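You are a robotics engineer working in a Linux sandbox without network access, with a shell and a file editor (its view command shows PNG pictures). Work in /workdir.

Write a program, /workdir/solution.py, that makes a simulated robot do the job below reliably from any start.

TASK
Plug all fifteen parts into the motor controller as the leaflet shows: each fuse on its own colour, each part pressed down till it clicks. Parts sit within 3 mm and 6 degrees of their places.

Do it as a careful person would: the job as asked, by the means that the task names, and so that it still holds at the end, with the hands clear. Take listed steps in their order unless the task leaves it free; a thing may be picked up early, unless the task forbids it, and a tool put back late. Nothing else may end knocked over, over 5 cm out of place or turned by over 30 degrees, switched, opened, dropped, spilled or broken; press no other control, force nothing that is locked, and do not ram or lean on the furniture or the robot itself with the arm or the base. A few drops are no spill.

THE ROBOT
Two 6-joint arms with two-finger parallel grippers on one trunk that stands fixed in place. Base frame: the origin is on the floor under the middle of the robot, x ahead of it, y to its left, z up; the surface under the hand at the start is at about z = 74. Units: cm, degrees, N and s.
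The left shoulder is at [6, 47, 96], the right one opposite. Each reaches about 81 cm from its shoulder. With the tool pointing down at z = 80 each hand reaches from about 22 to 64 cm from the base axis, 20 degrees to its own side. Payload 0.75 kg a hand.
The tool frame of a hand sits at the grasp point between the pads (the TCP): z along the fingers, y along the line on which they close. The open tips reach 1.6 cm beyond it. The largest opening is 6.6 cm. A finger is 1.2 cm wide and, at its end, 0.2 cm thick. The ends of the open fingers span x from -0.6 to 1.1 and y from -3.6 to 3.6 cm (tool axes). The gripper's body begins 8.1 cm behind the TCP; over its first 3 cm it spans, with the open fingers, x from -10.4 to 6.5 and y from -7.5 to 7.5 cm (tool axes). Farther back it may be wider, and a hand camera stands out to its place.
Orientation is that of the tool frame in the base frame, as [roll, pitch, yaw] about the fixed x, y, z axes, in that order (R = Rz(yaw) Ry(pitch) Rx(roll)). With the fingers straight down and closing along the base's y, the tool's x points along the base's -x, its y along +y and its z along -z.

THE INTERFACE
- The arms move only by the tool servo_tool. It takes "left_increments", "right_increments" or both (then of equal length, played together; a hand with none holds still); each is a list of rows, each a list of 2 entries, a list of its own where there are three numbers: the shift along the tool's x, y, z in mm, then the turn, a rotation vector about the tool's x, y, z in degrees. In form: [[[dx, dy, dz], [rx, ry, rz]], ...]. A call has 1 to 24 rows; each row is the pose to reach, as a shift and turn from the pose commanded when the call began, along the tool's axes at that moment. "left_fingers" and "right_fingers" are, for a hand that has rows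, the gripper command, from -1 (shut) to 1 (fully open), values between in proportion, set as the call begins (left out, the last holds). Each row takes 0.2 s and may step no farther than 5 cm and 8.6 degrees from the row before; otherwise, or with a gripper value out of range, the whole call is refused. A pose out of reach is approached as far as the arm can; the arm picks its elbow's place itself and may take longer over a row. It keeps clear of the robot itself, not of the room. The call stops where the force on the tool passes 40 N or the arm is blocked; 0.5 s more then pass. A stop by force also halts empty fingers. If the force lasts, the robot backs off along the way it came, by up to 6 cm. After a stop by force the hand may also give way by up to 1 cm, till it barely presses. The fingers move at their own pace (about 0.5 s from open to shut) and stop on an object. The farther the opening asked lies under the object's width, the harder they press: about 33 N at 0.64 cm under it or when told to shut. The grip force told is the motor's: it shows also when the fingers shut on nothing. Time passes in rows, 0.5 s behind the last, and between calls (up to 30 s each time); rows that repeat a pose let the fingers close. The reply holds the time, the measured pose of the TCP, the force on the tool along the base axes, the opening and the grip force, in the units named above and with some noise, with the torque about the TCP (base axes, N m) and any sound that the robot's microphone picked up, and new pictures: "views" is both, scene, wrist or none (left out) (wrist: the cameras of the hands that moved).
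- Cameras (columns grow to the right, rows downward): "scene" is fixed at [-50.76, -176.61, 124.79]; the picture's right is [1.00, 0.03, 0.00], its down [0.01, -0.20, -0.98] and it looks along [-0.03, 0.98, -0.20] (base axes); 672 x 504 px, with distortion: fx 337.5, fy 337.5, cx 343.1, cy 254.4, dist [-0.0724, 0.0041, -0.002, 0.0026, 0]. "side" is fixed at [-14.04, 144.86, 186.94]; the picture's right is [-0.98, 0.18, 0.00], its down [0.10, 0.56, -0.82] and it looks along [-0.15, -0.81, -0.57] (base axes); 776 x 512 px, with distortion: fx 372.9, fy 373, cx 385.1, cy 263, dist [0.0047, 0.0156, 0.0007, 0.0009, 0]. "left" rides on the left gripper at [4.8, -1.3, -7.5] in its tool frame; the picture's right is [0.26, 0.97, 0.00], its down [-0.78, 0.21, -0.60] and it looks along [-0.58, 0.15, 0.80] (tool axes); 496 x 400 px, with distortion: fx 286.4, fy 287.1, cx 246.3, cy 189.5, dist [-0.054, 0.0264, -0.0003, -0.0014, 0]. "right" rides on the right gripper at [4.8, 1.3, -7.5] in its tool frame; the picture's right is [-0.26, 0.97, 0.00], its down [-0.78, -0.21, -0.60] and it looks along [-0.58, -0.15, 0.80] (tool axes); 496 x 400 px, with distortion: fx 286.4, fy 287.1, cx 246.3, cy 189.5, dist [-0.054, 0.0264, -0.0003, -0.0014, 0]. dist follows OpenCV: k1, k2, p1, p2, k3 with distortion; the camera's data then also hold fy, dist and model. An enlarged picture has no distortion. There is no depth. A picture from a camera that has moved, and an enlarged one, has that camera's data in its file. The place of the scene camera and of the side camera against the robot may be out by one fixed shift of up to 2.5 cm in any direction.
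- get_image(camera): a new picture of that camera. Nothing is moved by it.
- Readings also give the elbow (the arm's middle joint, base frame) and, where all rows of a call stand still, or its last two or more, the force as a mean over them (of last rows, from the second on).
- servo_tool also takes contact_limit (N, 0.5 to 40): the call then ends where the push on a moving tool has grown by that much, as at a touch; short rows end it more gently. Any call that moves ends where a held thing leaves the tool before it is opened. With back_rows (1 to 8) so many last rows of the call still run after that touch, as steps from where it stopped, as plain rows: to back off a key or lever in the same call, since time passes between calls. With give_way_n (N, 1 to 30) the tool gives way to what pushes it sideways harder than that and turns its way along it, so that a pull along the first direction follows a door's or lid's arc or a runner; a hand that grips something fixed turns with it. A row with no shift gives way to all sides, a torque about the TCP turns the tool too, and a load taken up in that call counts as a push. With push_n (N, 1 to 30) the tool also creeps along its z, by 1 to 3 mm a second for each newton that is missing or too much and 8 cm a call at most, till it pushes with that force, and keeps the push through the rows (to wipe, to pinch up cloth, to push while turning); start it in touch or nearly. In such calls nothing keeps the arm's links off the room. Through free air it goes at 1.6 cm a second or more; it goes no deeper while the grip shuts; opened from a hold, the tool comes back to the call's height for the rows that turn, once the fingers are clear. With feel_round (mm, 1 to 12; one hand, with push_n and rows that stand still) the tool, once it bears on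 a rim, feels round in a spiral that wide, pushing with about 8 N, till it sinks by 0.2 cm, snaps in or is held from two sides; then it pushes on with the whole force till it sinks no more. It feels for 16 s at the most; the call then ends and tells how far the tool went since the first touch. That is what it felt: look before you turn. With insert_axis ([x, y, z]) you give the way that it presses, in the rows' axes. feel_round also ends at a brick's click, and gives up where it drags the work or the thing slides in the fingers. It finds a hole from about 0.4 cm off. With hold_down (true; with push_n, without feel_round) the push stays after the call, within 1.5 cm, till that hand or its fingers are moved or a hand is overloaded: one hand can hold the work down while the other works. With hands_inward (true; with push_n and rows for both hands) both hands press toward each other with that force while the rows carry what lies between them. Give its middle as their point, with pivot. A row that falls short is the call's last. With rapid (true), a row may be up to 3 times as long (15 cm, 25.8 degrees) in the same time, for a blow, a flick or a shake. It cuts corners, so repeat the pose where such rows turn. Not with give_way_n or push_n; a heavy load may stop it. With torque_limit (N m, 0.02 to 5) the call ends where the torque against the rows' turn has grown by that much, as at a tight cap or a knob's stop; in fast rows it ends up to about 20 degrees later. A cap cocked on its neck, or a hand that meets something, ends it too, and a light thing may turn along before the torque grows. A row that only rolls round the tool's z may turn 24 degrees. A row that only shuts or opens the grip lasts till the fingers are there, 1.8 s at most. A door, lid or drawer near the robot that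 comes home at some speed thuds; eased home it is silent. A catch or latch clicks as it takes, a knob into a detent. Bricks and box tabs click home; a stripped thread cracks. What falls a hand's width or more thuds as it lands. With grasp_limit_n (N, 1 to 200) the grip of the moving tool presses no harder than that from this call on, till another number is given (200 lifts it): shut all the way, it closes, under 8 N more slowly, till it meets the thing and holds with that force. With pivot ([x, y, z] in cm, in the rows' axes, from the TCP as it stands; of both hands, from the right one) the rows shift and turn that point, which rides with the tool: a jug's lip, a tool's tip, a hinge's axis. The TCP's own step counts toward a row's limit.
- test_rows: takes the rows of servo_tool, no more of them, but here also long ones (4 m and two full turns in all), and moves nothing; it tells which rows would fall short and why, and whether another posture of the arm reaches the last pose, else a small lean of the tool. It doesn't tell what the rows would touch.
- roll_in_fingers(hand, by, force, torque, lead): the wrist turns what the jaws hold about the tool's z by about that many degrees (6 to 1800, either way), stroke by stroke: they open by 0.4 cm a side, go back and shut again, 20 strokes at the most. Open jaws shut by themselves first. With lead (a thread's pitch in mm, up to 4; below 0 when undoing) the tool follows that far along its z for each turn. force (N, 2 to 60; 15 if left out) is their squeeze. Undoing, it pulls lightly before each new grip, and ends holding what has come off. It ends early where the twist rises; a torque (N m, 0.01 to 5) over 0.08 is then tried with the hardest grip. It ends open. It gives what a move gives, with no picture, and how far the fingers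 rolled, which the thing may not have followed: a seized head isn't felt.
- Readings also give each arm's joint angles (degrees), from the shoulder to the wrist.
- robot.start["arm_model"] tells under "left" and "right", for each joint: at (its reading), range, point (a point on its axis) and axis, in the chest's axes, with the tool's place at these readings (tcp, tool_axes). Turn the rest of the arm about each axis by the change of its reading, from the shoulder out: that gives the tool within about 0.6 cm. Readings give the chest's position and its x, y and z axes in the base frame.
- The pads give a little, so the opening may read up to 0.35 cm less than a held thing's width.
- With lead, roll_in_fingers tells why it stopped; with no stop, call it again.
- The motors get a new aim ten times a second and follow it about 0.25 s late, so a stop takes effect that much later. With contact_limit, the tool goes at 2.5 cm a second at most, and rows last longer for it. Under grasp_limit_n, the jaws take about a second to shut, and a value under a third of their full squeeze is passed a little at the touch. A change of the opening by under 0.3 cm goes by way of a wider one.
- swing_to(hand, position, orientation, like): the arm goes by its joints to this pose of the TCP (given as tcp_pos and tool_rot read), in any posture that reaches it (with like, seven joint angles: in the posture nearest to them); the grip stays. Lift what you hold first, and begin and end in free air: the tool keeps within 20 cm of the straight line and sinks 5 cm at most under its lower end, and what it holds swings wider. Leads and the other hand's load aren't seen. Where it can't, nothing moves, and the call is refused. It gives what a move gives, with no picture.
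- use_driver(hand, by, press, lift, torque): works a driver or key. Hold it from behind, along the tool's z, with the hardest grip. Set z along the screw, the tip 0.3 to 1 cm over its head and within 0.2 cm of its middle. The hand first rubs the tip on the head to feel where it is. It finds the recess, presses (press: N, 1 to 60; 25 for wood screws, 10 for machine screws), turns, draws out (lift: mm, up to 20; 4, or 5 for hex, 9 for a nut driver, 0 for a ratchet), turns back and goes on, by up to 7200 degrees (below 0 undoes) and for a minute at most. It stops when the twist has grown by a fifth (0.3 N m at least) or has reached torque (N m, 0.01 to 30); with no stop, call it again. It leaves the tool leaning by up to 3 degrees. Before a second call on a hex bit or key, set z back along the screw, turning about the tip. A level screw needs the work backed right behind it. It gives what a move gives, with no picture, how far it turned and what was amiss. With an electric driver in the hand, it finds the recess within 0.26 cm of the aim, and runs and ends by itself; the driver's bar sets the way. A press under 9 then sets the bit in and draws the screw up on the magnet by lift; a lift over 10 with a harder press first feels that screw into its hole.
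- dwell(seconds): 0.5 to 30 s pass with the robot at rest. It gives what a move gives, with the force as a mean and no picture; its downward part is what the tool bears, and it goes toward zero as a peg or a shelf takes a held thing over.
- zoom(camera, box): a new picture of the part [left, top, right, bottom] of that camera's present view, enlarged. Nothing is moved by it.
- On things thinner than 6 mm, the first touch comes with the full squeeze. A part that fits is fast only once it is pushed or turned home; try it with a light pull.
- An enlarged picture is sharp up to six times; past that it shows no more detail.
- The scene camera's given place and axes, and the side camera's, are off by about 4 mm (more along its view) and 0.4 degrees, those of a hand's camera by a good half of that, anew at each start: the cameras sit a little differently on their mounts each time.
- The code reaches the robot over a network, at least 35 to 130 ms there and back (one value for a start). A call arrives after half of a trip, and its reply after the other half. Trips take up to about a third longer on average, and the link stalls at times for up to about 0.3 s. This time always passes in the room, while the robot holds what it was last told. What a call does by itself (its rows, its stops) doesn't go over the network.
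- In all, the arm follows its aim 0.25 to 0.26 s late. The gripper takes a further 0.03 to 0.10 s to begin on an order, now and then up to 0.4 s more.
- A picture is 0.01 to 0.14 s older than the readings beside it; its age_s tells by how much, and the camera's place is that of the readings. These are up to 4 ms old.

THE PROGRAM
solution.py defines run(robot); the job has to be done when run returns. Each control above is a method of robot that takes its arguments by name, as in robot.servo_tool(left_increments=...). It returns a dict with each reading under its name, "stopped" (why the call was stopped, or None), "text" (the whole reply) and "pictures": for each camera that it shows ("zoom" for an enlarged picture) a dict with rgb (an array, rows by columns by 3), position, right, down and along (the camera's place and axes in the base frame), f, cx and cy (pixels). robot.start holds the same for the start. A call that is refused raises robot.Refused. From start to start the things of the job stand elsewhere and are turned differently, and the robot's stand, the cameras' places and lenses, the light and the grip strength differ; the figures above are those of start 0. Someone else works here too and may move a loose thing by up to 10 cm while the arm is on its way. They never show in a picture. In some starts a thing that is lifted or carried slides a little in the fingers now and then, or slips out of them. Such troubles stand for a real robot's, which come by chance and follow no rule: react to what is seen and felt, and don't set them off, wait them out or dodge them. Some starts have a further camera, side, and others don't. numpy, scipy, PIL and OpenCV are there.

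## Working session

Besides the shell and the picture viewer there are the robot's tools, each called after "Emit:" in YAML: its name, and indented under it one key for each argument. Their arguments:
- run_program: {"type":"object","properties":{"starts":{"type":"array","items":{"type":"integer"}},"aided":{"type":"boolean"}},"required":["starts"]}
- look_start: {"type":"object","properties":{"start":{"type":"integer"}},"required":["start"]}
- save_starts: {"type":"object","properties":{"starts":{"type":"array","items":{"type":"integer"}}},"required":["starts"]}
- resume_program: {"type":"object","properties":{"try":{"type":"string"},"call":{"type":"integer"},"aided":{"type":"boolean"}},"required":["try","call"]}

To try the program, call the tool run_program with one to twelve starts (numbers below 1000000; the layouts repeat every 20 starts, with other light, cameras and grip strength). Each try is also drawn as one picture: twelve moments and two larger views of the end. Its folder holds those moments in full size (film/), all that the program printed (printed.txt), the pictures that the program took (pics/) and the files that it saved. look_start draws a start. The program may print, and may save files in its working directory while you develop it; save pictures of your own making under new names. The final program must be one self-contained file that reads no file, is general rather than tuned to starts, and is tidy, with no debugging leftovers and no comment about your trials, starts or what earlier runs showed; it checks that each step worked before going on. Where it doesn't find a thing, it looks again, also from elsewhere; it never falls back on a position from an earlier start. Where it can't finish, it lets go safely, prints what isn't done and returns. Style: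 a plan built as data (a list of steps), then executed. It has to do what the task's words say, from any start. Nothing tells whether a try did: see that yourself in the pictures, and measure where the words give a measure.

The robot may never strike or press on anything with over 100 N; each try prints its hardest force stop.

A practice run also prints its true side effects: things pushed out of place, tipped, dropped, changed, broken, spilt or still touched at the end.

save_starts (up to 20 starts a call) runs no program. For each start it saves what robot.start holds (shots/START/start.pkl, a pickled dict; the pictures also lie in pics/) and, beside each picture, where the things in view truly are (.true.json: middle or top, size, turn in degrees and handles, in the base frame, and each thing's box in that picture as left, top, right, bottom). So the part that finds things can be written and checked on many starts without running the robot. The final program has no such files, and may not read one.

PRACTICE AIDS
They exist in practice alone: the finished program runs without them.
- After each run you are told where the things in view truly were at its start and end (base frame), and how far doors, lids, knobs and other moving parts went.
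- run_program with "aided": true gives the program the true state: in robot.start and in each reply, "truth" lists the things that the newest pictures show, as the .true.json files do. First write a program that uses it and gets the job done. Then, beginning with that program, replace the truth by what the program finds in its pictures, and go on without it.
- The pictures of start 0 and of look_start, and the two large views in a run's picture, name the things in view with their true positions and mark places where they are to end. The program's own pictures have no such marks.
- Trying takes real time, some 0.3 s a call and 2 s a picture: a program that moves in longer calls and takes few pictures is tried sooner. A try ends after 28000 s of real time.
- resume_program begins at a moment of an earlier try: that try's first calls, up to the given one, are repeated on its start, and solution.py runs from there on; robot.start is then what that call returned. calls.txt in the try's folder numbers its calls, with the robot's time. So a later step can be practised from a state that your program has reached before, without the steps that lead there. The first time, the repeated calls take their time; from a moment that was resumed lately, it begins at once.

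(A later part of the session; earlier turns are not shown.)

```bash
cd /workdir && cat src/c_vision.py
```

```text
# ---------------------------------------------------------------------------
# Vision: draw the model as a camera would see it, and fit its edges to the picture
# ---------------------------------------------------------------------------

NEAR = 0.8
SWEEP_FROM = 26
UNLIKE = 12.0
SHEEN, USUAL_SURROUNDINGS = 0.2, np.array([115, 100, 82])


def tones(rgb):
    """Colours, scaled so that light, shade and gloss count for little."""
    rgb = np.asarray(rgb, np.float32) + 20
    logs = np.log(rgb + rgb.mean(-1, keepdims=True))
    brightness = logs.mean(-1, keepdims=True)
    return (logs - brightness) / 0.065 + brightness / 0.55


def unlikeness(tones_a, tones_b):
    return np.minimum(np.sum((tones_a - tones_b) ** 2, -1), UNLIKE)


class View:
    """An undistorted picture, the pose of its camera, and the items that were in the hands at the time."""

    def __init__(self, picture, camera):
        self.smooth = cv2.GaussianBlur(picture["rgb"].astype(np.float32), (0, 0), 0.8)
        self.height, self.width = self.smooth.shape[:2]
        self.f = picture["f"]
        self.centre = np.array([picture["cx"], picture["cy"]])
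        self.camera = camera
        self.foreground = []

    def around(self, point, radius):
        """The part of the view that shows a ball; None if its middle is out of sight."""
        local = apply(inverse(self.camera), point)
        if local[2] < NEAR or not self.inside(self.pixels(local)):
            return None
        half = radius * self.f / local[2] + 12
        left, top = np.maximum(self.pixels(local) - half, 0).astype(int)
        right, bottom = (self.pixels(local) + half).astype(int)
        part = copy(self)
        part.smooth, part.centre = self.smooth[top:bottom, left:right], self.centre - [left, top]
        part.height, part.width = part.smooth.shape[:2]
        return part

    def shrunk(self, factor):
        small = copy(self)
        small.smooth = cv2.resize(self.smooth, None, fx=factor, fy=factor, interpolation=cv2.INTER_AREA)
        small.f, small.centre = self.f * factor, (self.centre + 0.5) * factor - 0.5
        small.height, small.width = small.smooth.shape[:2]
        return small

    def pixels(self, local):
        return local[..., :2] / local[..., 2:] * self.f + self.centre

    def project(self, points):
        return self.pixels(apply(inverse(self.camera), points))

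    def on_level(self, pixels, z):
        """Where the rays through these pixels meet the level plane at z."""
        flat = (np.asarray(pixels, float) - self.centre) / self.f
        rays = np.concatenate([flat, np.ones_like(flat[..., :1])], -1) @ self.camera[:3, :3].T
        return self.camera[:3, 3] + rays * (z - self.camera[2, 3]) / np.minimum(rays[..., 2:], -1e-6)

    def inside(self, pixels, margin=0):
        return np.all((pixels >= margin) & (pixels <= [self.width - 1 - margin, self.height - 1 - margin]), -1)


def clipped(corners):
    """The part of a polygon that lies in front of the camera."""
    result = []
    for a, b in zip(corners, np.roll(corners, -1, 0)):
        if a[2] >= NEAR:
            result.append(a)
        if (a[2] >= NEAR) != (b[2] >= NEAR):
            result.append(a + (b - a) * (NEAR - a[2]) / (b[2] - a[2]))
    return np.array(result)


class Drawing:
    """Which face of which item shows at each pixel of a view. An item is (shape, pose)."""

    def __init__(self, view, items):
        self.view, self.items = view, items
        self.face = np.full((view.height, view.width), -1, np.int32)
        self.nearness = np.zeros(self.face.shape, np.float32)
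        self.offsets = np.r_[0, np.cumsum([len(shape.paints) for shape, _ in items])]
        self.colours = np.vstack([shape.colours(frame) for shape, frame in items] + [[np.nan] * 3])
        self.planes = np.zeros((len(self.colours), 3))
        self.columns = ((np.arange(view.width) - view.centre[0]) / view.f).astype(np.float32)
        self.rows = ((np.arange(view.height) - view.centre[1]) / view.f).astype(np.float32)[:, None]
        for (shape, frame), offset in zip(items, self.offsets):
            self._draw(shape, inverse(view.camera) @ frame, offset)
        self.gain = self._gain()
        self.sheen = SHEEN * (view.smooth[::6, ::6].mean((0, 1)) - USUAL_SURROUNDINGS * self.gain)
        self.colours = self.lit(self.colours)

    def _draw(self, shape, local, offset):
        view, first = self.view, shape.first
        points = apply(local, shape.points)
        normals = shape.normals @ local[:3, :3].T
        distance = np.sum(normals * points[first[:-1]], 1)
        pixels = view.pixels(np.c_[points[:, :2], np.maximum(points[:, 2], 1e-3)])
        cut = np.minimum.reduceat(points[:, 2], first[:-1]) < NEAR
        ahead = np.maximum.reduceat(points[:, 2], first[:-1]) > NEAR
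        within = np.all((np.maximum.reduceat(pixels, first[:-1]) >= 0)
                        & (np.minimum.reduceat(pixels, first[:-1]) < [view.width, view.height]), 1)
        for face in np.flatnonzero((distance < -1e-3) & ahead & (within | cut)):
            span = slice(first[face], first[face + 1])
            outline = view.pixels(clipped(points[span])) if cut[face] else pixels[span]
            left, top = np.maximum(np.floor(outline.min(0)), 0).astype(int)
            right, bottom = np.minimum(np.ceil(outline.max(0)) + 1, [view.width, view.height]).astype(int)
            if left >= right or top >= bottom:
                continue
            mask = np.zeros((bottom - top, right - left), np.uint8)
            cv2.fillPoly(mask, [np.round((outline - [left, top]) * 16).astype(np.int32)], 1, shift=4)
            plane = self.planes[offset + face] = normals[face] / distance[face]
            a, b, c = plane.astype(np.float32)
            nearness = a * self.columns[left:right] + (b * self.rows[top:bottom] + c)
            nearness = np.minimum(nearness, np.float32(1 / max(points[span, 2].min(), NEAR)))
            shows = (nearness > self.nearness[top:bottom, left:right]) & mask.view(bool)
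            np.copyto(self.nearness[top:bottom, left:right], nearness, where=shows)
            np.copyto(self.face[top:bottom, left:right], offset + face, where=shows)

    def _gain(self):
        """The picture's brightness and colour cast against the model's colours."""
        drawn = self.colours[self.face[::6, ::6]].reshape(-1, 3)
        usable = drawn.sum(1) > 150
        if usable.sum() < 20:
            return np.ones(3)
        return np.median(self.view.smooth[::6, ::6].reshape(-1, 3)[usable] / drawn[usable], 0)

    def lit(self, colours):
        """Colours in this picture's light, with the sheen of the surroundings on them."""
        return np.clip(colours * self.gain + self.sheen, 0, 255)

    def mask(self, item):
        """The pixels that lie well inside an item's outline."""
        shows = (self.face >= self.offsets[item]) & (self.face < self.offsets[item + 1])
        return cv2.erode(shows.astype(np.uint8), np.ones((3, 3))) > 0

    def misfit(self):
        """How unlike the picture each pixel is; not a number where the model gives no colour."""
        return unlikeness(tones(self.view.smooth), tones(cv2.GaussianBlur(self.colours[self.face], (5, 5), 1.4)))

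    def face_at(self, pixels):
        at = np.round(pixels).astype(int)
        return self.face[at[:, 1], at[:, 0]]

    def edge_points(self, item, spacing):
        """Points on the item's visible edges: places, normals in the picture, colour steps."""
        view, (shape, frame), offset = self.view, self.items[item], self.offsets[item]
        points = apply(inverse(view.camera) @ frame, shape.points)
        edges = np.flatnonzero(self.planes[offset + shape.face_of].any(1))
        start, end = points[edges], points[shape.next[edges]]
        ahead = np.maximum(start[:, 2], end[:, 2]) > NEAR + 0.1
        edges, start, end = edges[ahead], start[ahead], end[ahead]
        for near, far in ((start, end), (end, start)):
            cut = near[:, 2] < NEAR
            near[cut] += (far[cut] - near[cut]) * (NEAR - near[cut, 2:]) / (far[cut, 2:] - near[cut, 2:])
        along = view.pixels(end) - view.pixels(start)
        counts = (length(along) / spacing).astype(int)
        edge = np.repeat(np.arange(len(edges)), counts)
        share = ((np.arange(len(edge)) - np.repeat(np.cumsum(counts) - counts, counts) + 1) / (counts[edge] + 1))
        share = share * start[edge, 2] / (share * start[edge, 2] + (1 - share) * end[edge, 2])
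        local = start[edge] + (end[edge] - start[edge]) * share[:, None]
        keep = view.inside(view.pixels(local), 6)
        edge, local = edge[keep], local[keep]
        pixels = view.pixels(local)
        normals = along[edge][:, ::-1] * [-1, 1] / length(along[edge])[:, None]
        own = offset + shape.face_of[edges[edge]]
        other = self.face_at(pixels + 1.6 * normals)
        behind = np.sum(self.planes[other] * local, 1)
        steps = tones(self.colours[other]) - tones(self.colours[own])
        keep = (self.face_at(pixels - 1.6 * normals) == own) & (behind < 1.0001) & (length(steps) > 0.6)
        return apply(view.camera, local[keep]), normals[keep], steps[keep]


class Edges:
    """Edge points of the model, each with the likeliest matching edges in the picture."""

    def __init__(self, drawing, movers, reach, spacing):
        view = self.view = drawing.view
        found = [drawing.edge_points(item, spacing) for item in movers]
        self.points, self.normals, steps = (np.vstack(part) for part in zip(*found))
        self.pixels = view.project(self.points)
        self.offsets = self.scores = np.zeros((len(self.points), 1))
        self.weights = np.minimum(length(steps) / 2.5, 1)
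        if len(self.points):
            (self._sweep if reach >= SWEEP_FROM else self._search)(steps, reach)

    def _sweep(self, steps, reach):
        """Shift all points together over the picture, and take the shift at which most of them meet edges."""
        small = tones(cv2.GaussianBlur(self.view.smooth, (0, 0), 2.0)[::2, ::2])
        slopes = np.concatenate(np.gradient(small, axis=(1, 0)), -1)
        half = reach // 2
        slopes = np.pad(slopes / (length(slopes)[..., None] + 0.2), ((half, half), (half, half), (0, 0)))
        patterns = (self.normals[:, :, None] * unit(steps)[:, None]).reshape(-1, 6) * self.weights[:, None]
        some = slice(None, None, len(patterns) // 400 + 1)
        total = sum(np.maximum(slopes[row:row + 2 * half + 1, column:column + 2 * half + 1] @ pattern, 0) ** 2
                    for (column, row), pattern in zip(np.round(self.pixels[some] / 2).astype(int),
                                                      patterns[some].astype(np.float32)))
        shifts = np.stack(np.meshgrid(*[np.arange(-half, half + 1) * 2] * 2), -1)
        best = shifts.reshape(-1, 2)[np.argmax(total * (1 - 0.15 * length(shifts) / reach))]
        self.offsets = (self.normals @ best)[:, None]
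        self.scores = np.ones_like(self.offsets)

    def _search(self, steps, reach):
        """Look along each point's normal for steps of the expected colour."""
        offsets = np.arange(-reach - 3, reach + 4)
        lines = self.pixels[:, None] + self.normals[:, None] * offsets[:, None]
        sideways = self.normals[:, None, ::-1] * [1, -1]
        profile = tones(np.mean([cv2.remap(self.view.smooth, (lines + side * sideways).astype(np.float32), None,
                                           cv2.INTER_LINEAR, borderMode=cv2.BORDER_REPLICATE)
                                 for side in (-1.5, 0, 1.5)], 0))
        size = length(steps)[:, None]
        change = profile[:, 2:] - profile[:, :-2]
        slope = np.einsum("ntc,nc->nt", change, steps / size)
        before, at, after = slope[:, 1:-3], slope[:, 2:-2], slope[:, 3:-1]
        wide = profile[:, 5:-1] - profile[:, 1:-5]
        likeness = np.clip((before + after) / (length(wide) + 0.04), 0, 1) ** 4
        scores = np.clip((before + after - 0.15) / (0.5 * size), 0, 1) * likeness * ((at > before) & (at >= after))
        peaks = offsets[3:-3] + 0.5 * (after - before) / np.maximum(2 * at - before - after, 1e-3)
        best = np.argsort(-scores, 1)[:, :4]
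        self.scores = np.take_along_axis(scores, best, 1)
        self.offsets = np.where(self.scores > 0, np.take_along_axis(peaks, best, 1), 0)

    def match(self, motion, anchor, blur):
        """After a motion: each point's miss in pixels, its match, and its slope per twist at the anchor."""
        camera = self.view.camera
        points = apply(motion, self.points)
        local = apply(inverse(camera), points)
        misses = self.offsets - np.sum((self.view.pixels(local) - self.pixels) * self.normals, 1)[:, None]
        chances = self.scores * np.exp(-0.5 * (misses / blur) ** 2)
        total = chances.sum(1)
        inward = -np.sum(self.normals * local[:, :2], 1) / local[:, 2]
        slope = np.c_[self.normals, inward] * self.view.f / local[:, 2:] @ camera[:3, :3].T @ anchor[:3, :3]
        slope = np.c_[slope, np.cross(apply(inverse(anchor), points), slope)]
        return (chances * misses).sum(1) / (total + 1e-9), total / (total + 0.15) * 1.15, slope


@dataclass
class Fit:
    motion: np.ndarray
    score: float
    points: int
    information: np.ndarray


def align(scenes, movers, anchor, freedom, reaches=(10, 4), spacing=5):
    """Find the rigid motion that lays some items' edges on those in the pictures.

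    scenes: (view, items) pairs; movers: the items that move; freedom: covariance of the
    motion in the anchor's frame; reaches: how many pixels are searched, pass by pass.
    """
    prior = np.linalg.inv(freedom)
    twist, score, count, information = np.zeros(6), 0.0, 0, prior
    motion = np.eye(4)
    for reach in reaches:
        undo = inverse(motion)
        sets = [Edges(Drawing(view, [(shape, motion @ frame if i in movers else frame)
                                     for i, (shape, frame) in enumerate(items)]), movers, reach, spacing)
                for view, items in scenes]
        weights = np.concatenate([edges.weights for edges in sets])
        count = len(weights)
        if count < 8:
            return Fit(np.eye(4), 0.0, count, prior)
        sharpest = 20.0 if reach >= SWEEP_FROM else 1.0
        for blur in np.r_[np.geomspace(reach * 0.6, sharpest, 4 + int(reach / sharpest) // 2), sharpest, sharpest]:
            matches = [edges.match(motion @ undo, anchor @ shift(*twist[:3]), blur) for edges in sets]
            misses, match, slope = (np.concatenate(part) for part in zip(*matches))
            weighted = slope.T * (match * weights / blur ** 2)
            information = weighted @ slope + prior
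            step = np.linalg.solve(information, weighted @ misses - prior @ twist)
            twist = to_twist(moved(from_twist(twist), step))
            motion = anchor @ from_twist(twist) @ inverse(anchor)
        score = float(np.minimum(match, 1) @ weights / weights.sum())
    return Fit(motion, score, count, information)
```

```bash
cd /workdir && cat src/d_hand.py src/e_world.py
```

```text
# ---------------------------------------------------------------------------
# The arms
# ---------------------------------------------------------------------------

DOWN = pose(np.diag([-1.0, 1.0, -1.0]))
FULL_OPENING = 6.6
MOST_ROWS, ROW_SECONDS = 24, 0.2
STRAIGHTEST_ELBOW = 22 * DEG

# How the soft joints trail their aims. A joint's lever is how far the tool rises per radian.
SAG_PER_LEVER = np.array([0, 2.13, 1.37, 2.2, 0.76, 0]) * DEG / 100
DEAD_BAND = np.array([0.15, 0.23, 0, 0.19, 0.21, 0.2]) * DEG
DEAD_BAND_PER_LEVER = np.array([0, 1.16, 1.37, 0, 0, 0]) * DEG / 100
GIVE_PER_TORQUE = np.array([0.25, 0.235, 0.147, 0.59, 0.59, 1]) * DEG / 100


class Trouble(Exception):
    """A step did not work."""


def pointing(yaw, tilt):
    """The tool's attitude, leaning from straight down toward the direction yaw."""
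    return turn("z", yaw) @ turn("y", -tilt) @ DOWN


def between(start, end, share):
    return moved(start, difference(end, start) * share)


def shares(start, end, cm, degrees):
    """Where to divide the way between two poses, so that no step is longer than this."""
    way = difference(end, start)
    count = int(max(length(way[:3]) / cm, length(way[3:]) / (degrees * DEG))) + 1
    return np.arange(1, count + 1) / count


def subdivided(first, poses, cm, degrees):
    return [between(start, end, share) for start, end in zip([first] + poses, poses)
            for share in shares(start, end, cm, degrees)]


class Link:
    """The robot, its newest readings, and the count of clicks that it has heard."""

    def __init__(self, robot):
        self.robot, self.readings, self.clicks = robot, dict(robot.start), 0

    def call(self, name, **arguments):
        try:
            reply = getattr(self.robot, name)(**arguments)
        except self.robot.Refused as refusal:
            raise Trouble(f"{name} was refused: {refusal}") from refusal
        self.readings.update(reply)
        self.clicks += any(sound in str(reply.get("heard")) for sound in ("snap", "click"))
        return reply


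class Chain:
    """The six joints of an arm, as the motors read them. At zero readings the arm points straight up."""

    def __init__(self, start, side):
        model = start["arm_model"][side]
        chest = shift(*start["chest position"])
        self.used = [i for i, (low, high) in enumerate(model["range"]) if high > low]
        self.range = np.radians(model["range"])[self.used]
        self.range[2, 0] = STRAIGHTEST_ELBOW
        self.points = apply(chest, model["point"])[self.used]
        self.axes = unit(np.array(model["axis"])[self.used])
        self.tool = chest @ shift(*model["tcp"])
        tool, axes, self.points = self._joints(-np.radians(model["at"])[self.used])
        self.tool, self.axes = shift(*tool[:3, 3]), np.round(axes)
        self.shoulder, elbow, wrist = self.points[[1, 2, 4]]
        self.upper, self.fore, self.hand = length([elbow - self.shoulder, wrist - elbow, tool[:3, 3] - wrist])
        self.crook = np.arcsin((elbow - self.shoulder)[0] / self.upper)

    def _joints(self, angles):
        frame, axes, points = np.eye(4), [], []
        for axis, point, angle in zip(self.axes, self.points, angles):
            axes.append(frame[:3, :3] @ axis)
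            points.append(apply(frame, point))
            rotation = turn_matrix(axis * angle)
            frame = frame @ pose(rotation, point - rotation @ point)
        return frame @ self.tool, np.array(axes), np.array(points)

    def forward(self, angles):
        return self._joints(angles)[0]

    def slopes(self, angles):
        """The tool's twist for each joint's turn."""
        tool, axes, points = self._joints(angles)
        return np.c_[np.cross(axes, tool[:3, 3] - points), axes].T

    def backward(self, goal):
        """The joint angles for a pose, with the elbow up; stretched if the pose is too far."""
        wrist = apply(goal, [0, 0, -self.hand]) - self.shoulder
        bend = np.arccos(np.clip((wrist @ wrist - self.upper ** 2 - self.fore ** 2) / (2 * self.upper * self.fore), -1, 1))
        lean = np.arctan2(length(wrist[:2]), wrist[2]) - np.arctan2(np.sin(bend), self.upper / self.fore + np.cos(bend))
        bearing = np.arctan2(wrist[1], wrist[0])
        rest = turn("y", -(lean + bend) / DEG) @ turn("z", -bearing / DEG) @ goal
        return self.axes.sum(1) * [bearing, lean - self.crook, bend + self.crook, np.arctan2(rest[1, 2], rest[0, 2]),
                                   np.arccos(np.clip(rest[2, 2], -1, 1)), np.arctan2(rest[2, 1], -rest[2, 0])]


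class Calibration:
    """A Kalman filter for where the tool truly is, in the board's frame, at given joint angles.

    Its state: the joints' offsets and gains, the place of the arm's foot, and a rest that holds locally.
    """

    MIDDLE = np.array([0, 0.8, 1.1, 0, 0.7, 0])
    REST = spread(0.12, 0.3)

    def __init__(self, chain, board):
        self.chain, self.base = chain, inverse(board)
        self.state = np.zeros(24)
        self.covariance = np.diag(np.r_[(np.array([1, 1.5, 2, 3.5, 3.5, 3.5]) * DEG) ** 2, np.full(6, 0.012 ** 2),
                                        np.diag(spread((4, 4, 1), (0.4, 0.4, 6))), np.diag(self.REST)])
        self.last_seen = np.zeros(6)

    def tool(self, angles, state=None):
        offsets, gains, foot, rest = np.reshape(self.state if state is None else state, (4, 6))
        frame = self.chain.forward(angles + offsets + gains * (angles - self.MIDDLE))
        return from_twist(foot) @ self.base @ frame @ from_twist(rest)

    def angles(self, goal):
        """The readings at which the tool is at a goal."""
        offsets, gains, foot, rest = np.reshape(self.state, (4, 6))
        angles = self.chain.backward(inverse(from_twist(foot) @ self.base) @ goal @ inverse(from_twist(rest)))
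        return (angles - offsets + gains * self.MIDDLE) / (1 + gains)

    def _slopes(self, angles):
        undo = inverse(self.tool(angles))
        return np.array([to_twist(undo @ self.tool(angles, self.state + step)) for step in np.eye(24) * 1e-4]).T / 1e-4

    def predict(self, angles):
        """Let the local rest fade with the way gone. Gives the covariance of the tool's pose, in its axes."""
        keep = 0.9 * np.exp(-length(angles - self.last_seen) / 0.5)
        fading = np.r_[np.ones(18), np.full(6, keep)]
        self.state, self.last_seen = self.state * fading, angles
        self.covariance = self.covariance * np.outer(fading, fading)
        self.covariance[18:, 18:] += (1 - keep ** 2) * self.REST
        slopes = self._slopes(angles)
        return slopes @ self.covariance @ slopes.T

    def loosen(self, cm):
        """Allow for the kit having slid on the table."""
        self.covariance[12:18, 12:18] += spread((cm, cm, 0), (0, 0, 2 * cm))

    def reframe(self, change):
        foot = from_twist(self.state[12:18])
        self.base = inverse(foot) @ change @ foot @ self.base

    def update(self, angles, seen, covariance):
        slopes = self._slopes(angles)
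        expected = slopes @ self.covariance @ slopes.T
        gain = self.covariance @ slopes.T @ np.linalg.inv(expected)
        for _ in range(3):
            self.state = self.state + gain @ to_twist(inverse(self.tool(angles)) @ seen)
        self.covariance = self.covariance - gain @ (expected - covariance) @ gain.T


class Hand:
    """An arm with its gripper and camera. Its poses are in the board's frame."""

    def __init__(self, link, side):
        self.link, self.side = link, side
        self.sign = 1 if side == "left" else -1
        self.chain = Chain(link.robot.start, side)
        self.calibration = Calibration(self.chain, np.eye(4))
        self.lens = link.robot.start["pictures"][side]
        axes = Rotation.from_matrix(np.transpose([self.lens[key] for key in ("right", "down", "along")]))
        self.mount = inverse(self.read_pose()) @ pose(axes.as_matrix(), self.lens["position"])
        self.command = self.read_pose()
        self.part = self.in_hand = self.band = None

    def reading(self, name):
        return self.link.readings[f"{self.side}_{name}"]

    def read_pose(self):
        attitude = Rotation.from_euler("xyz", self.reading("tool_rot"), degrees=True)
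        return pose(attitude.as_matrix(), self.reading("tcp_pos"))

    def angles(self):
        """The joint angles, refined by the tool's position, which reads finer."""
        angles = np.radians(self.reading("joint angles"))[self.chain.used]
        miss = self.reading("tcp_pos") - self.chain.forward(angles)[:3, 3]
        return angles + np.linalg.pinv(self.chain.slopes(angles)[:3]) @ miss

    def tool(self):
        return self.calibration.tool(self.angles())

    def holds(self):
        return self.reading("opening") > 0.2

    def held(self):
        return self.tool() @ self.in_hand

    def fingers(self):
        opening, tool = self.reading("opening"), self.tool()
        return [(fingertips(opening), tool), (knuckles(opening), tool)]

    def reaches(self, tool):
        """Whether a pose lies within the joints' ranges, or no farther outside them than the present one."""
        low, high = self.chain.range.T
        angles, now = self.calibration.angles(tool), self.angles()
        return np.all((angles > np.minimum(low, now - 2 * DEG)) & (angles < np.maximum(high, now + 2 * DEG)))

    def strain(self, tool):
        """How awkward a pose is for the arm; infinite if it cannot work there."""
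        _, shoulder, elbow, roll, wrist, twist = self.calibration.angles(tool) / DEG
        if shoulder > 68 or elbow < 30 or not 12 < wrist < 120 or abs(roll) > 130 or abs(twist) > 168:
            return np.inf
        return sum(max(excess, 0) ** 2 for excess in ((shoulder - 54) / 6, (60 - elbow) / 11, (30 - wrist) / 10))

    def easiest(self, goals):
        """The first of some poses that is not awkward; failing that, the least awkward."""
        return min(goals, key=lambda goal: max(self.strain(goal), 2))

    def viewpoint(self, target, distance, azimuth, elevation):
        """The tool's pose at which the camera faces a point."""
        attitude = pointing(azimuth - self.sign * 14.5, 53 - elevation)
        return shift(*(target - apply(attitude @ self.mount, [0, 0, distance]))) @ attitude

    def picture(self, at=None, span=np.inf):
        """A view of the hand's camera, enlarged to show a span (cm) round a point."""
        camera = self.tool() @ self.mount
        size = np.array(self.lens["rgb"].shape[1::-1])
        middle = half = size / 2
        if at is not None:
            half = half * np.clip(span * self.lens["f"] / length(at - camera[:3, 3]) / size[0], 1 / 6, 1)
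            middle = np.clip(View(self.lens, camera).project(at), half, size - half)
        box = [int(round(edge)) for edge in np.r_[middle - half, middle + half]]
        return View(self.link.call("zoom", camera=self.side, box=box)["pictures"]["zoom"], camera)

    def synchronise(self):
        """In free air: make the commanded pose, from which all rows count, a known one."""
        goal = shift(z=1) @ self.read_pose()
        self.link.call("swing_to", hand=self.side, position=goal[:3, 3].tolist(), orientation=self.reading("tool_rot"))
        self.command = goal

    def outward(self, point):
        """The level direction from the shoulder to a point."""
        return unit((point - apply(self.calibration.base, self.chain.shoulder)) * [1, 1, 0])

    def _aim(self, angles, sides=0.0, force=(0, 0, 0)):
        """The command that brings the joints to these angles from these sides, and pushes with a force."""
        slopes = self.chain.slopes(angles)[:3]
        torques = (self.read_pose() @ inverse(self.tool()))[:3, :3] @ force @ slopes
        aim = (angles + slopes[2] * SAG_PER_LEVER + torques * GIVE_PER_TORQUE
               + sides * (DEAD_BAND + np.abs(slopes[2]) * DEAD_BAND_PER_LEVER))
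        return self.chain.forward(np.clip(aim, *(self.chain.range + [0.6 * DEG, -0.6 * DEG]).T))

    def _send(self, aims, opening=None, **options):
        rows = subdivided(self.command, aims, 4.9, 8.4)
        if opening is not None:
            options[self.side + "_fingers"] = float(np.clip(2 * opening / FULL_OPENING - 1, -1, 1))
        for first in range(0, len(rows), MOST_ROWS):
            batch = rows[first:first + MOST_ROWS]
            twists = [to_twist(inverse(self.command) @ row) for row in batch]
            options[self.side + "_increments"] = [[(t[:3] * 10).tolist(), (t[3:] / DEG).tolist()] for t in twists]
            reply = self.link.call("servo_tool", **options)
            if reply["stopped"] or "out of reach" in reply["text"]:
                self.command = self.read_pose()
                raise Trouble(reply["stopped"] or f"the {self.side} hand cannot reach there")
            self.command = batch[-1]

    def move(self, *goals, speed=16.0, opening=None, force=(0, 0, 0)):
        """Go through poses on straight lines (cm/s), taking up the joints' dead bands first."""
        if not all(self.reaches(goal) for goal in goals):
            raise Trouble(f"the {self.side} hand cannot reach there")
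        aims, angles = [], self.angles()
        for goal, pace in zip(goals, np.broadcast_to(speed, len(goals))):
            start, end = angles, self.calibration.angles(goal)
            first, last = self.chain.forward(start), self.chain.forward(end)
            stages = shares(first, last, pace * ROW_SECONDS, 7)
            for share in stages:
                attitude = self.chain.forward(start + share * (end - start))[:3, :3]
                ahead = self.chain.backward(pose(attitude, between(first, last, share)[:3, 3]))
                sides = np.clip((ahead - angles) * len(stages) / (0.1 * DEG), -1, 1)
                if share == stages[0]:
                    aims.append(self._aim(angles, sides))
                aims.append(self._aim(ahead, sides, force))
                angles = ahead
        self._send(aims, opening)

    def carry(self, *goals, **options):
        """Move the held part through poses."""
        self.move(*(goal @ inverse(self.in_hand) for goal in goals), **options)

    def slide(self, way, force, rows=3):
        """Go a short way while pushing with a force, the shoulder always ready to sink."""
        start = self.angles()
        change = self.calibration.angles(shift(*way) @ self.tool()) - start
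        sides = np.clip(change / (0.1 * DEG), -1, 1)
        sides[1] = 1
        self._send([self._aim(start + change * row / rows, sides, force) for row in range(rows + 1)])

    def press(self, forces, **options):
        """Stay in place and bear down with one force (N) after another, changing gently."""
        aims = [self._aim(self.angles(), force=-force * UP) for force in forces]
        self._send(subdivided(self.command, aims, 0.8, 8), **options)


# ---------------------------------------------------------------------------
# What is known of the bench
# ---------------------------------------------------------------------------

BOARD_ABOVE_FLOOR = 76.4
< truncated lines 311-329 >
...    return length(way[:3]) < cm and length(way[3:]) < degrees * DEG

    def middle(self):
        return apply(self.pose, self.kind.middle)


@dataclass
class Sighting:
    """A part's pose as fitted to pictures: how well its edges match, and how ill its colours."""
    pose: np.ndarray
    edges: float = 0.0
    misfit: float = UNLIKE

    @property
    def merit(self):
        return self.edges - self.misfit / UNLIKE


def rectangles(view, mask, z, size):
    """Poses of the level patches in a mask that may be rectangles of a size, the likeliest first."""
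    mask = cv2.morphologyEx(mask.astype(np.uint8), cv2.MORPH_OPEN, np.ones((3, 3)))
    mask = cv2.morphologyEx(mask, cv2.MORPH_CLOSE, np.ones((5, 5)))
    found = []
    for outline in cv2.findContours(mask, cv2.RETR_EXTERNAL, cv2.CHAIN_APPROX_SIMPLE)[0]:
        middle, sides, angle = cv2.minAreaRect(view.on_level(outline[:, 0], z)[:, :2].astype(np.float32))
        for sides, yaw in ((sides, angle), (sides[::-1], angle + 90)):
            misfit = np.abs(np.divide(sides, size) - 1).max()
            if misfit < 0.3:
                found.append((misfit, shift(*middle) @ turn("z", (yaw + 90) % 180 - 90)))
    return [frame for _, frame in sorted(found, key=lambda entry: entry[0])]


def within(points, area):
    """Which points lie over an area, given by its middle and its size."""
    return np.all(np.abs(np.asarray(points)[..., :2] - area[:2]) < np.divide(area[2:], 2), -1)


def hues(view):
    """The shares of red, green and blue at each pixel."""
    rgb = view.smooth + 8
    return np.moveaxis(rgb / rgb.sum(-1, keepdims=True), -1, 0)


def find_mount(hand, view):
    """Correct the camera's place on the hand by the outline of the fingers."""
    scene = hand.fingers() + [(BACKDROP, view.camera)]
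    fit = align([(view, scene)], [0, 1], view.camera, spread(0.15, 0.1), (24, 14, 5), 4)
    if fit.score > 0.4:
        view.camera = inverse(fit.motion) @ view.camera
        hand.mount = inverse(hand.tool()) @ view.camera


def find_board(view, z, moving, fixed, freedom):
    """The board's pose at about a height, or None. Some items move with the board, and some are fixed."""
    red, green, blue = hues(view)
    trials = [(0.55, None)]
    for frame in rectangles(view, green > np.maximum(red, blue) + 0.06, z, BOARD_SIZE)[:2]:
        for yaw in (0, 180):
            board = frame @ shift(z=z) @ turn("z", yaw)
            scene = [(shape, board @ place) for shape, place in moving] + fixed
            fit = align([(view, scene)], range(len(moving)), board, freedom, (24, 12, 6, 3), 3)
            trials.append((fit.score, fit.motion @ board))
    return max(trials, key=lambda trial: trial[0])[1]


def first_calibration(hand, view):
    """Set up a hand's calibration from a view that was taken in the robot's frame. Tells whether the board shows."""
    board = find_board(view, BOARD_ABOVE_FLOOR, [(BOARD, np.eye(4)), (TRAY, np.eye(4))], hand.fingers(), spread(2, 4))
    if board is not None:
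        seen = inverse(board) @ hand.tool()
        hand.calibration = Calibration(hand.chain, shift(*board[:2, 3], BOARD_ABOVE_FLOOR) @ turn("z", heading(board)))
        hand.calibration.update(hand.angles(), seen, spread(0.7, 0.9))
    return board is not None


def attitudes(kind):
    """Rotations about 22 degrees apart that cover all the ways in which a part can lie."""
    ups = []
    for up in unit(np.array([np.subtract(corner, 2) for corner in np.ndindex(5, 5, 5) if corner != (2, 2, 2)])):
        if all(apply(turn("z", twin), up) @ other < 0.98 for other in ups for twin in kind.twins):
            ups.append(up)
    tips = [pose(Rotation.align_vectors([UP], [up])[0].as_matrix()) for up in ups]
    return [turn("z", yaw) @ tip for tip in tips for yaw in np.arange(0, 360, 22.5)]


def unspun(kind, found, before):
    """A knob's turn about its own axis does not show, so it is taken to be as before."""
    return found @ turn("z", -heading(inverse(before) @ found)) if kind is KNOB else found


class ColourMatch:
    """How much better than the known scene each of a part's colours explains each pixel of a view."""

    def __init__(self, bench, kind, view):
        self.bench, self.kind, self.view = bench, kind, view
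        items = bench.items()
        drawing = Drawing(view, items + view.foreground)
        seen, misfit = tones(view.smooth), drawing.misfit()
        strange = np.where(np.isnan(misfit), np.minimum(unlikeness(seen, tones(drawing.lit(GREY))), 5), misfit)
        in_sight = drawing.face < drawing.offsets[len(items)]
        colours = {colour for _, paint in kind.faces if paint for colour in paint}
        self.gains = {colour: np.float32(strange - unlikeness(seen, tones(drawing.lit(colour)))) * in_sight
                      for colour in colours}

    def spots(self):
        """The places of the patches that have the part's own colour, the clearest first."""
        view = self.view
        evidence = np.maximum(np.maximum(*(self.gains[colour] for colour in self.kind.paint)) - 2, 0)
        evidence = cv2.morphologyEx(evidence, cv2.MORPH_OPEN, np.ones((3, 3)))
        size = 0.5 * self.kind.radius * view.f / length(view.on_level(view.centre, 0) - view.camera[:3, 3])
        evidence = cv2.GaussianBlur(evidence, (0, 0), size) - 2 * cv2.GaussianBlur(evidence, (0, 0), 3 * size)
        rows, columns = np.nonzero((evidence == cv2.dilate(evidence, np.ones((9, 9)))) & (evidence > 0.05))
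        pixels = np.c_[columns, rows][np.argsort(-evidence[rows, columns])]
        spots = view.on_level(pixels, self.bench.surface(view.on_level(pixels, 0))[:, None] + 0.5)
        return spots[view.inside(pixels, 3) & within(spots, SEARCH_AREA)]

    def slide(self, guess):
        """Shift a pose along the level to where its colours fit best. Gives the gain and the pose."""
        view, middle = self.view, apply(guess, self.kind.middle)
        faces = Drawing(view, [(self.kind.shape, guess)]).face
        left, top, width, height = cv2.boundingRect((faces >= 0).astype(np.uint8))
        if not width:
            return 0.0, guess
        faces = faces[top:top + height, left:left + width]
        upness = self.kind.shape.upness(guess)
        colours = [paint and paint[round(up)] for (_, paint), up in zip(self.kind.faces, upness)] + [None]
        total = sum(cv2.matchTemplate(gain, np.float32([each == colour for each in colours])[faces], cv2.TM_CCORR)
                    for colour, gain in self.gains.items())
        _, best, _, corner = cv2.minMaxLoc(total)
        return best, shift(*(view.on_level(view.project(middle) + corner - [left, top], middle[2]) - middle)) @ guess


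def slide_in_space(matches, guess):
    """Shift a pose to where its colours fit best in all the views of some matches. Gives the gain and the pose."""
    total, stiffness, pull = 1.0, np.zeros((3, 3)), np.zeros(3)
    for match in matches:
        gain, slid = match.slide(guess)
        ray = unit(apply(slid, match.kind.middle) - match.view.camera[:3, 3])
        across = max(gain, 0) * (np.eye(3) - np.outer(ray, ray))
        total, stiffness, pull = total + max(gain, 0), stiffness + across, pull + across @ (slid - guess)[:3, 3]
    return total, shift(*np.linalg.solve(stiffness + 0.003 * total * np.eye(3), pull)) @ guess


class Bench:
    """The kit and its parts. The board can slide on the tray, so the hands go by one of them at a time."""

    def __init__(self, hands):
        self.hands, self.parts, self.last_places = hands, [], {}
        self.tray = np.eye(4)
        self.landmark, self.calibrations = None, {}

    def go_by(self, landmark):
        """Take the board or the tray as the frame of all poses. Each hand has a calibration for either."""
        self.landmark = landmark
        for hand in self.hands:
            hand.calibration = self.calibrations.setdefault((hand, landmark), deepcopy(hand.calibration))

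    def go_by_nearest(self, point):
        self.go_by(TRAY if np.any(np.abs(point[:2]) > [15, 14]) else BOARD)

    def follow_board(self, view):
        """Find the board afresh. If it has been moved, the frame of all poses goes along."""
        plugged = [(part.kind.shape, part.pose) for part in self.standing() if part.socket]
        board = find_board(view, 0, [(BOARD, np.eye(4))] + plugged, [(TRAY, self.tray)] + self.fingers(),
                           spread((2, 2, 0.2), (0.4, 0.4, 4)))
        if board is None or (length(board[:2, 3]) < 0.6 and abs(heading(board)) < 2):
            return
        change = inverse(shift(*board[:2, 3]) @ turn("z", heading(board)))
        self.tray = change @ self.tray
        for part in self.standing():
            if not part.socket:
                part.pose = change @ part.pose
        for calibration in self.calibrations.values():
            calibration.reframe(change)
            calibration.loosen(0.3)

    def missing(self):
        """The kinds of the parts whose places are not known, the largest first."""
        kinds = [socket.kind for socket in SOCKETS.values()]
        for part in self.parts:
            kinds.remove(part.kind)
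        return sorted(kinds, key=lambda kind: -kind.radius)

    def forget(self, part):
        """Have a part sought anew, unless it has clicked."""
        if not part.clicked:
            self.last_places[part.kind] = part.middle() * [1, 1, 0]
            self.parts.remove(part)

    def part_in(self, socket):
        return next((part for part in self.parts if part.socket is socket), None)

    def standing(self, without=None):
        return [part for part in self.parts if part is not without and part.pose is not None]

    def items(self, without=None):
        return [(BOARD, np.eye(4)), (TRAY, self.tray)] + [(part.kind.shape, part.pose) for part in self.standing(without)]

    def fingers(self):
        return [item for hand in self.hands for item in hand.fingers()]

    def surface(self, points):
        """The height of the board, a pad, the mat or the table under points."""
        height = np.full(np.shape(points)[:-1], TABLE_Z)
        for area, z in [(MAT, MAT_Z)] + [(pad, PAD_Z) for pad in PADS]:
            height[within(apply(inverse(self.tray), points), area)] = z
        height[within(points, (0, 0, *BOARD_SIZE))] = 0
        return height

    def resting(self, kind, spot, attitude):
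        """The pose of a part that lies in some attitude with its middle over a spot."""
        z = self.surface(spot) - apply(attitude, kind.shape.points)[:, 2].min()
        return shift(*(spot - apply(attitude, kind.middle))[:2], z) @ attitude

    def free_spot(self, part):
        """A level and free place beside the board, as near as may be to the middle of its front."""
        spots = [np.array([x, y, 0.0]) for x in range(-11, -21, -1) for y in range(-8, 9, 2)]
        for spot in sorted(spots, key=length):
            is_level = np.ptp(self.surface(level(circle(*spot[:2], 5), 0))) == 0
            if is_level and all(length(other.middle() - spot) > 4.5 for other in self.standing(part)):
                return spot
        raise Trouble("there is no room beside the board")

    def gaps(self, points, without=None):
        """How far points are from the sockets, from the parts and from what lies under them."""
        gaps = points[:, 2] - self.surface(points)
        for shape, frame in [(socket.shape, np.eye(4)) for socket in SOCKETS.values()] + self.items(without)[2:]:
            local = apply(inverse(frame), points)
            gaps = np.minimum(gaps, np.maximum(shape.low - local, local - shape.high).max(1) - 0.1)
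        return gaps

    def register(self, hand, view, reach=50):
        """Find from a view where the hand is, and teach its calibration. Tells whether the view fits."""
        angles = hand.angles()
        freedom = hand.calibration.predict(angles)
        tool = hand.tool()
        view.camera = tool @ hand.mount
        scene = self.items() + self.fingers() + [(each.part.kind.shape, each.held()) for each in self.hands if each.part]
        movers = [i for i, shape in enumerate((BOARD, TRAY)) if self.landmark in (None, shape)]
        fit = align([(view, scene)], movers, tool, freedom, (reach, 12, 4))
        if fit.score > 0.45:
            hand.calibration.update(angles, inverse(fit.motion) @ tool, np.linalg.inv(fit.information))
            view.camera = hand.tool() @ hand.mount
        view.foreground = self.fingers()
        return fit.score > 0.45 or fit.points < 60

    def sight(self, kind, guess, views, freedom, without=None, axes=None, reaches=(10, 4)):
        """Fit a part's pose to views, from a guess."""
        middle = apply(guess, kind.middle)
        crops = [view.around(middle, kind.radius + 1) for view in views]
        others = self.items(without)
        scenes = [(crop, [(kind.shape, guess)] + others + crop.foreground) for crop in crops if crop]
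        if not scenes:
            return Sighting(guess)
        fit = align(scenes, [0], pose(axes, middle), freedom, reaches, 3)
        found = unspun(kind, fit.motion @ guess, guess)
        drawings = [Drawing(crop, [(kind.shape, found)] + items[1:]) for crop, items in scenes]
        misfits = np.concatenate([drawing.misfit()[drawing.mask(0)] for drawing in drawings])
        misfits = misfits[~np.isnan(misfits)]
        return Sighting(found, fit.score, misfits.mean()) if len(misfits) > 25 else Sighting(guess)

    def guesses(self, kind, spot, views, anyhow):
        """Poses, each with its freedom, in which a part may be at a spot that the first view shows."""
        crops = [view.around(spot, 2 * kind.radius) for view in views]
        matches = [ColourMatch(self, kind, crop.shrunk(min(90 / max(crop.width, crop.height), 1)))
                   for crop in crops if crop]
        if self.surface(spot) == PAD_Z:
            yield matches[0].slide(pose(self.tray[:3, :3], (*spot[:2], PAD_Z - kind.in_foam)))[1], IN_FOAM
        if anyhow:
            slid = [slide_in_space(matches, self.resting(kind, spot, attitude)) for attitude in attitudes(kind)]
            for _, guess in sorted(slid, key=lambda entry: -entry[0])[:12]:
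                yield guess, FALLEN

    def find(self, kind, views, anyhow=False):
        """The best sighting of a part that is not yet known: as packed in the foam, or lying anyhow."""
        best, known = Sighting(None), [part.middle() for part in self.standing() if part.kind is kind]
        for views in (views, views[::-1]):
            for spot in ColourMatch(self, kind, views[0]).spots()[:3]:
                for guess, freedom in self.guesses(kind, spot, views, anyhow):
                    sighting = self.sight(kind, guess, views, freedom)
                    middle = apply(sighting.pose, kind.middle)
                    if sighting.merit > best.merit and all(length(middle - other) > 1.2 for other in known):
                        best = sighting
                if best.merit > 0.4:
                    return best
        return best
```

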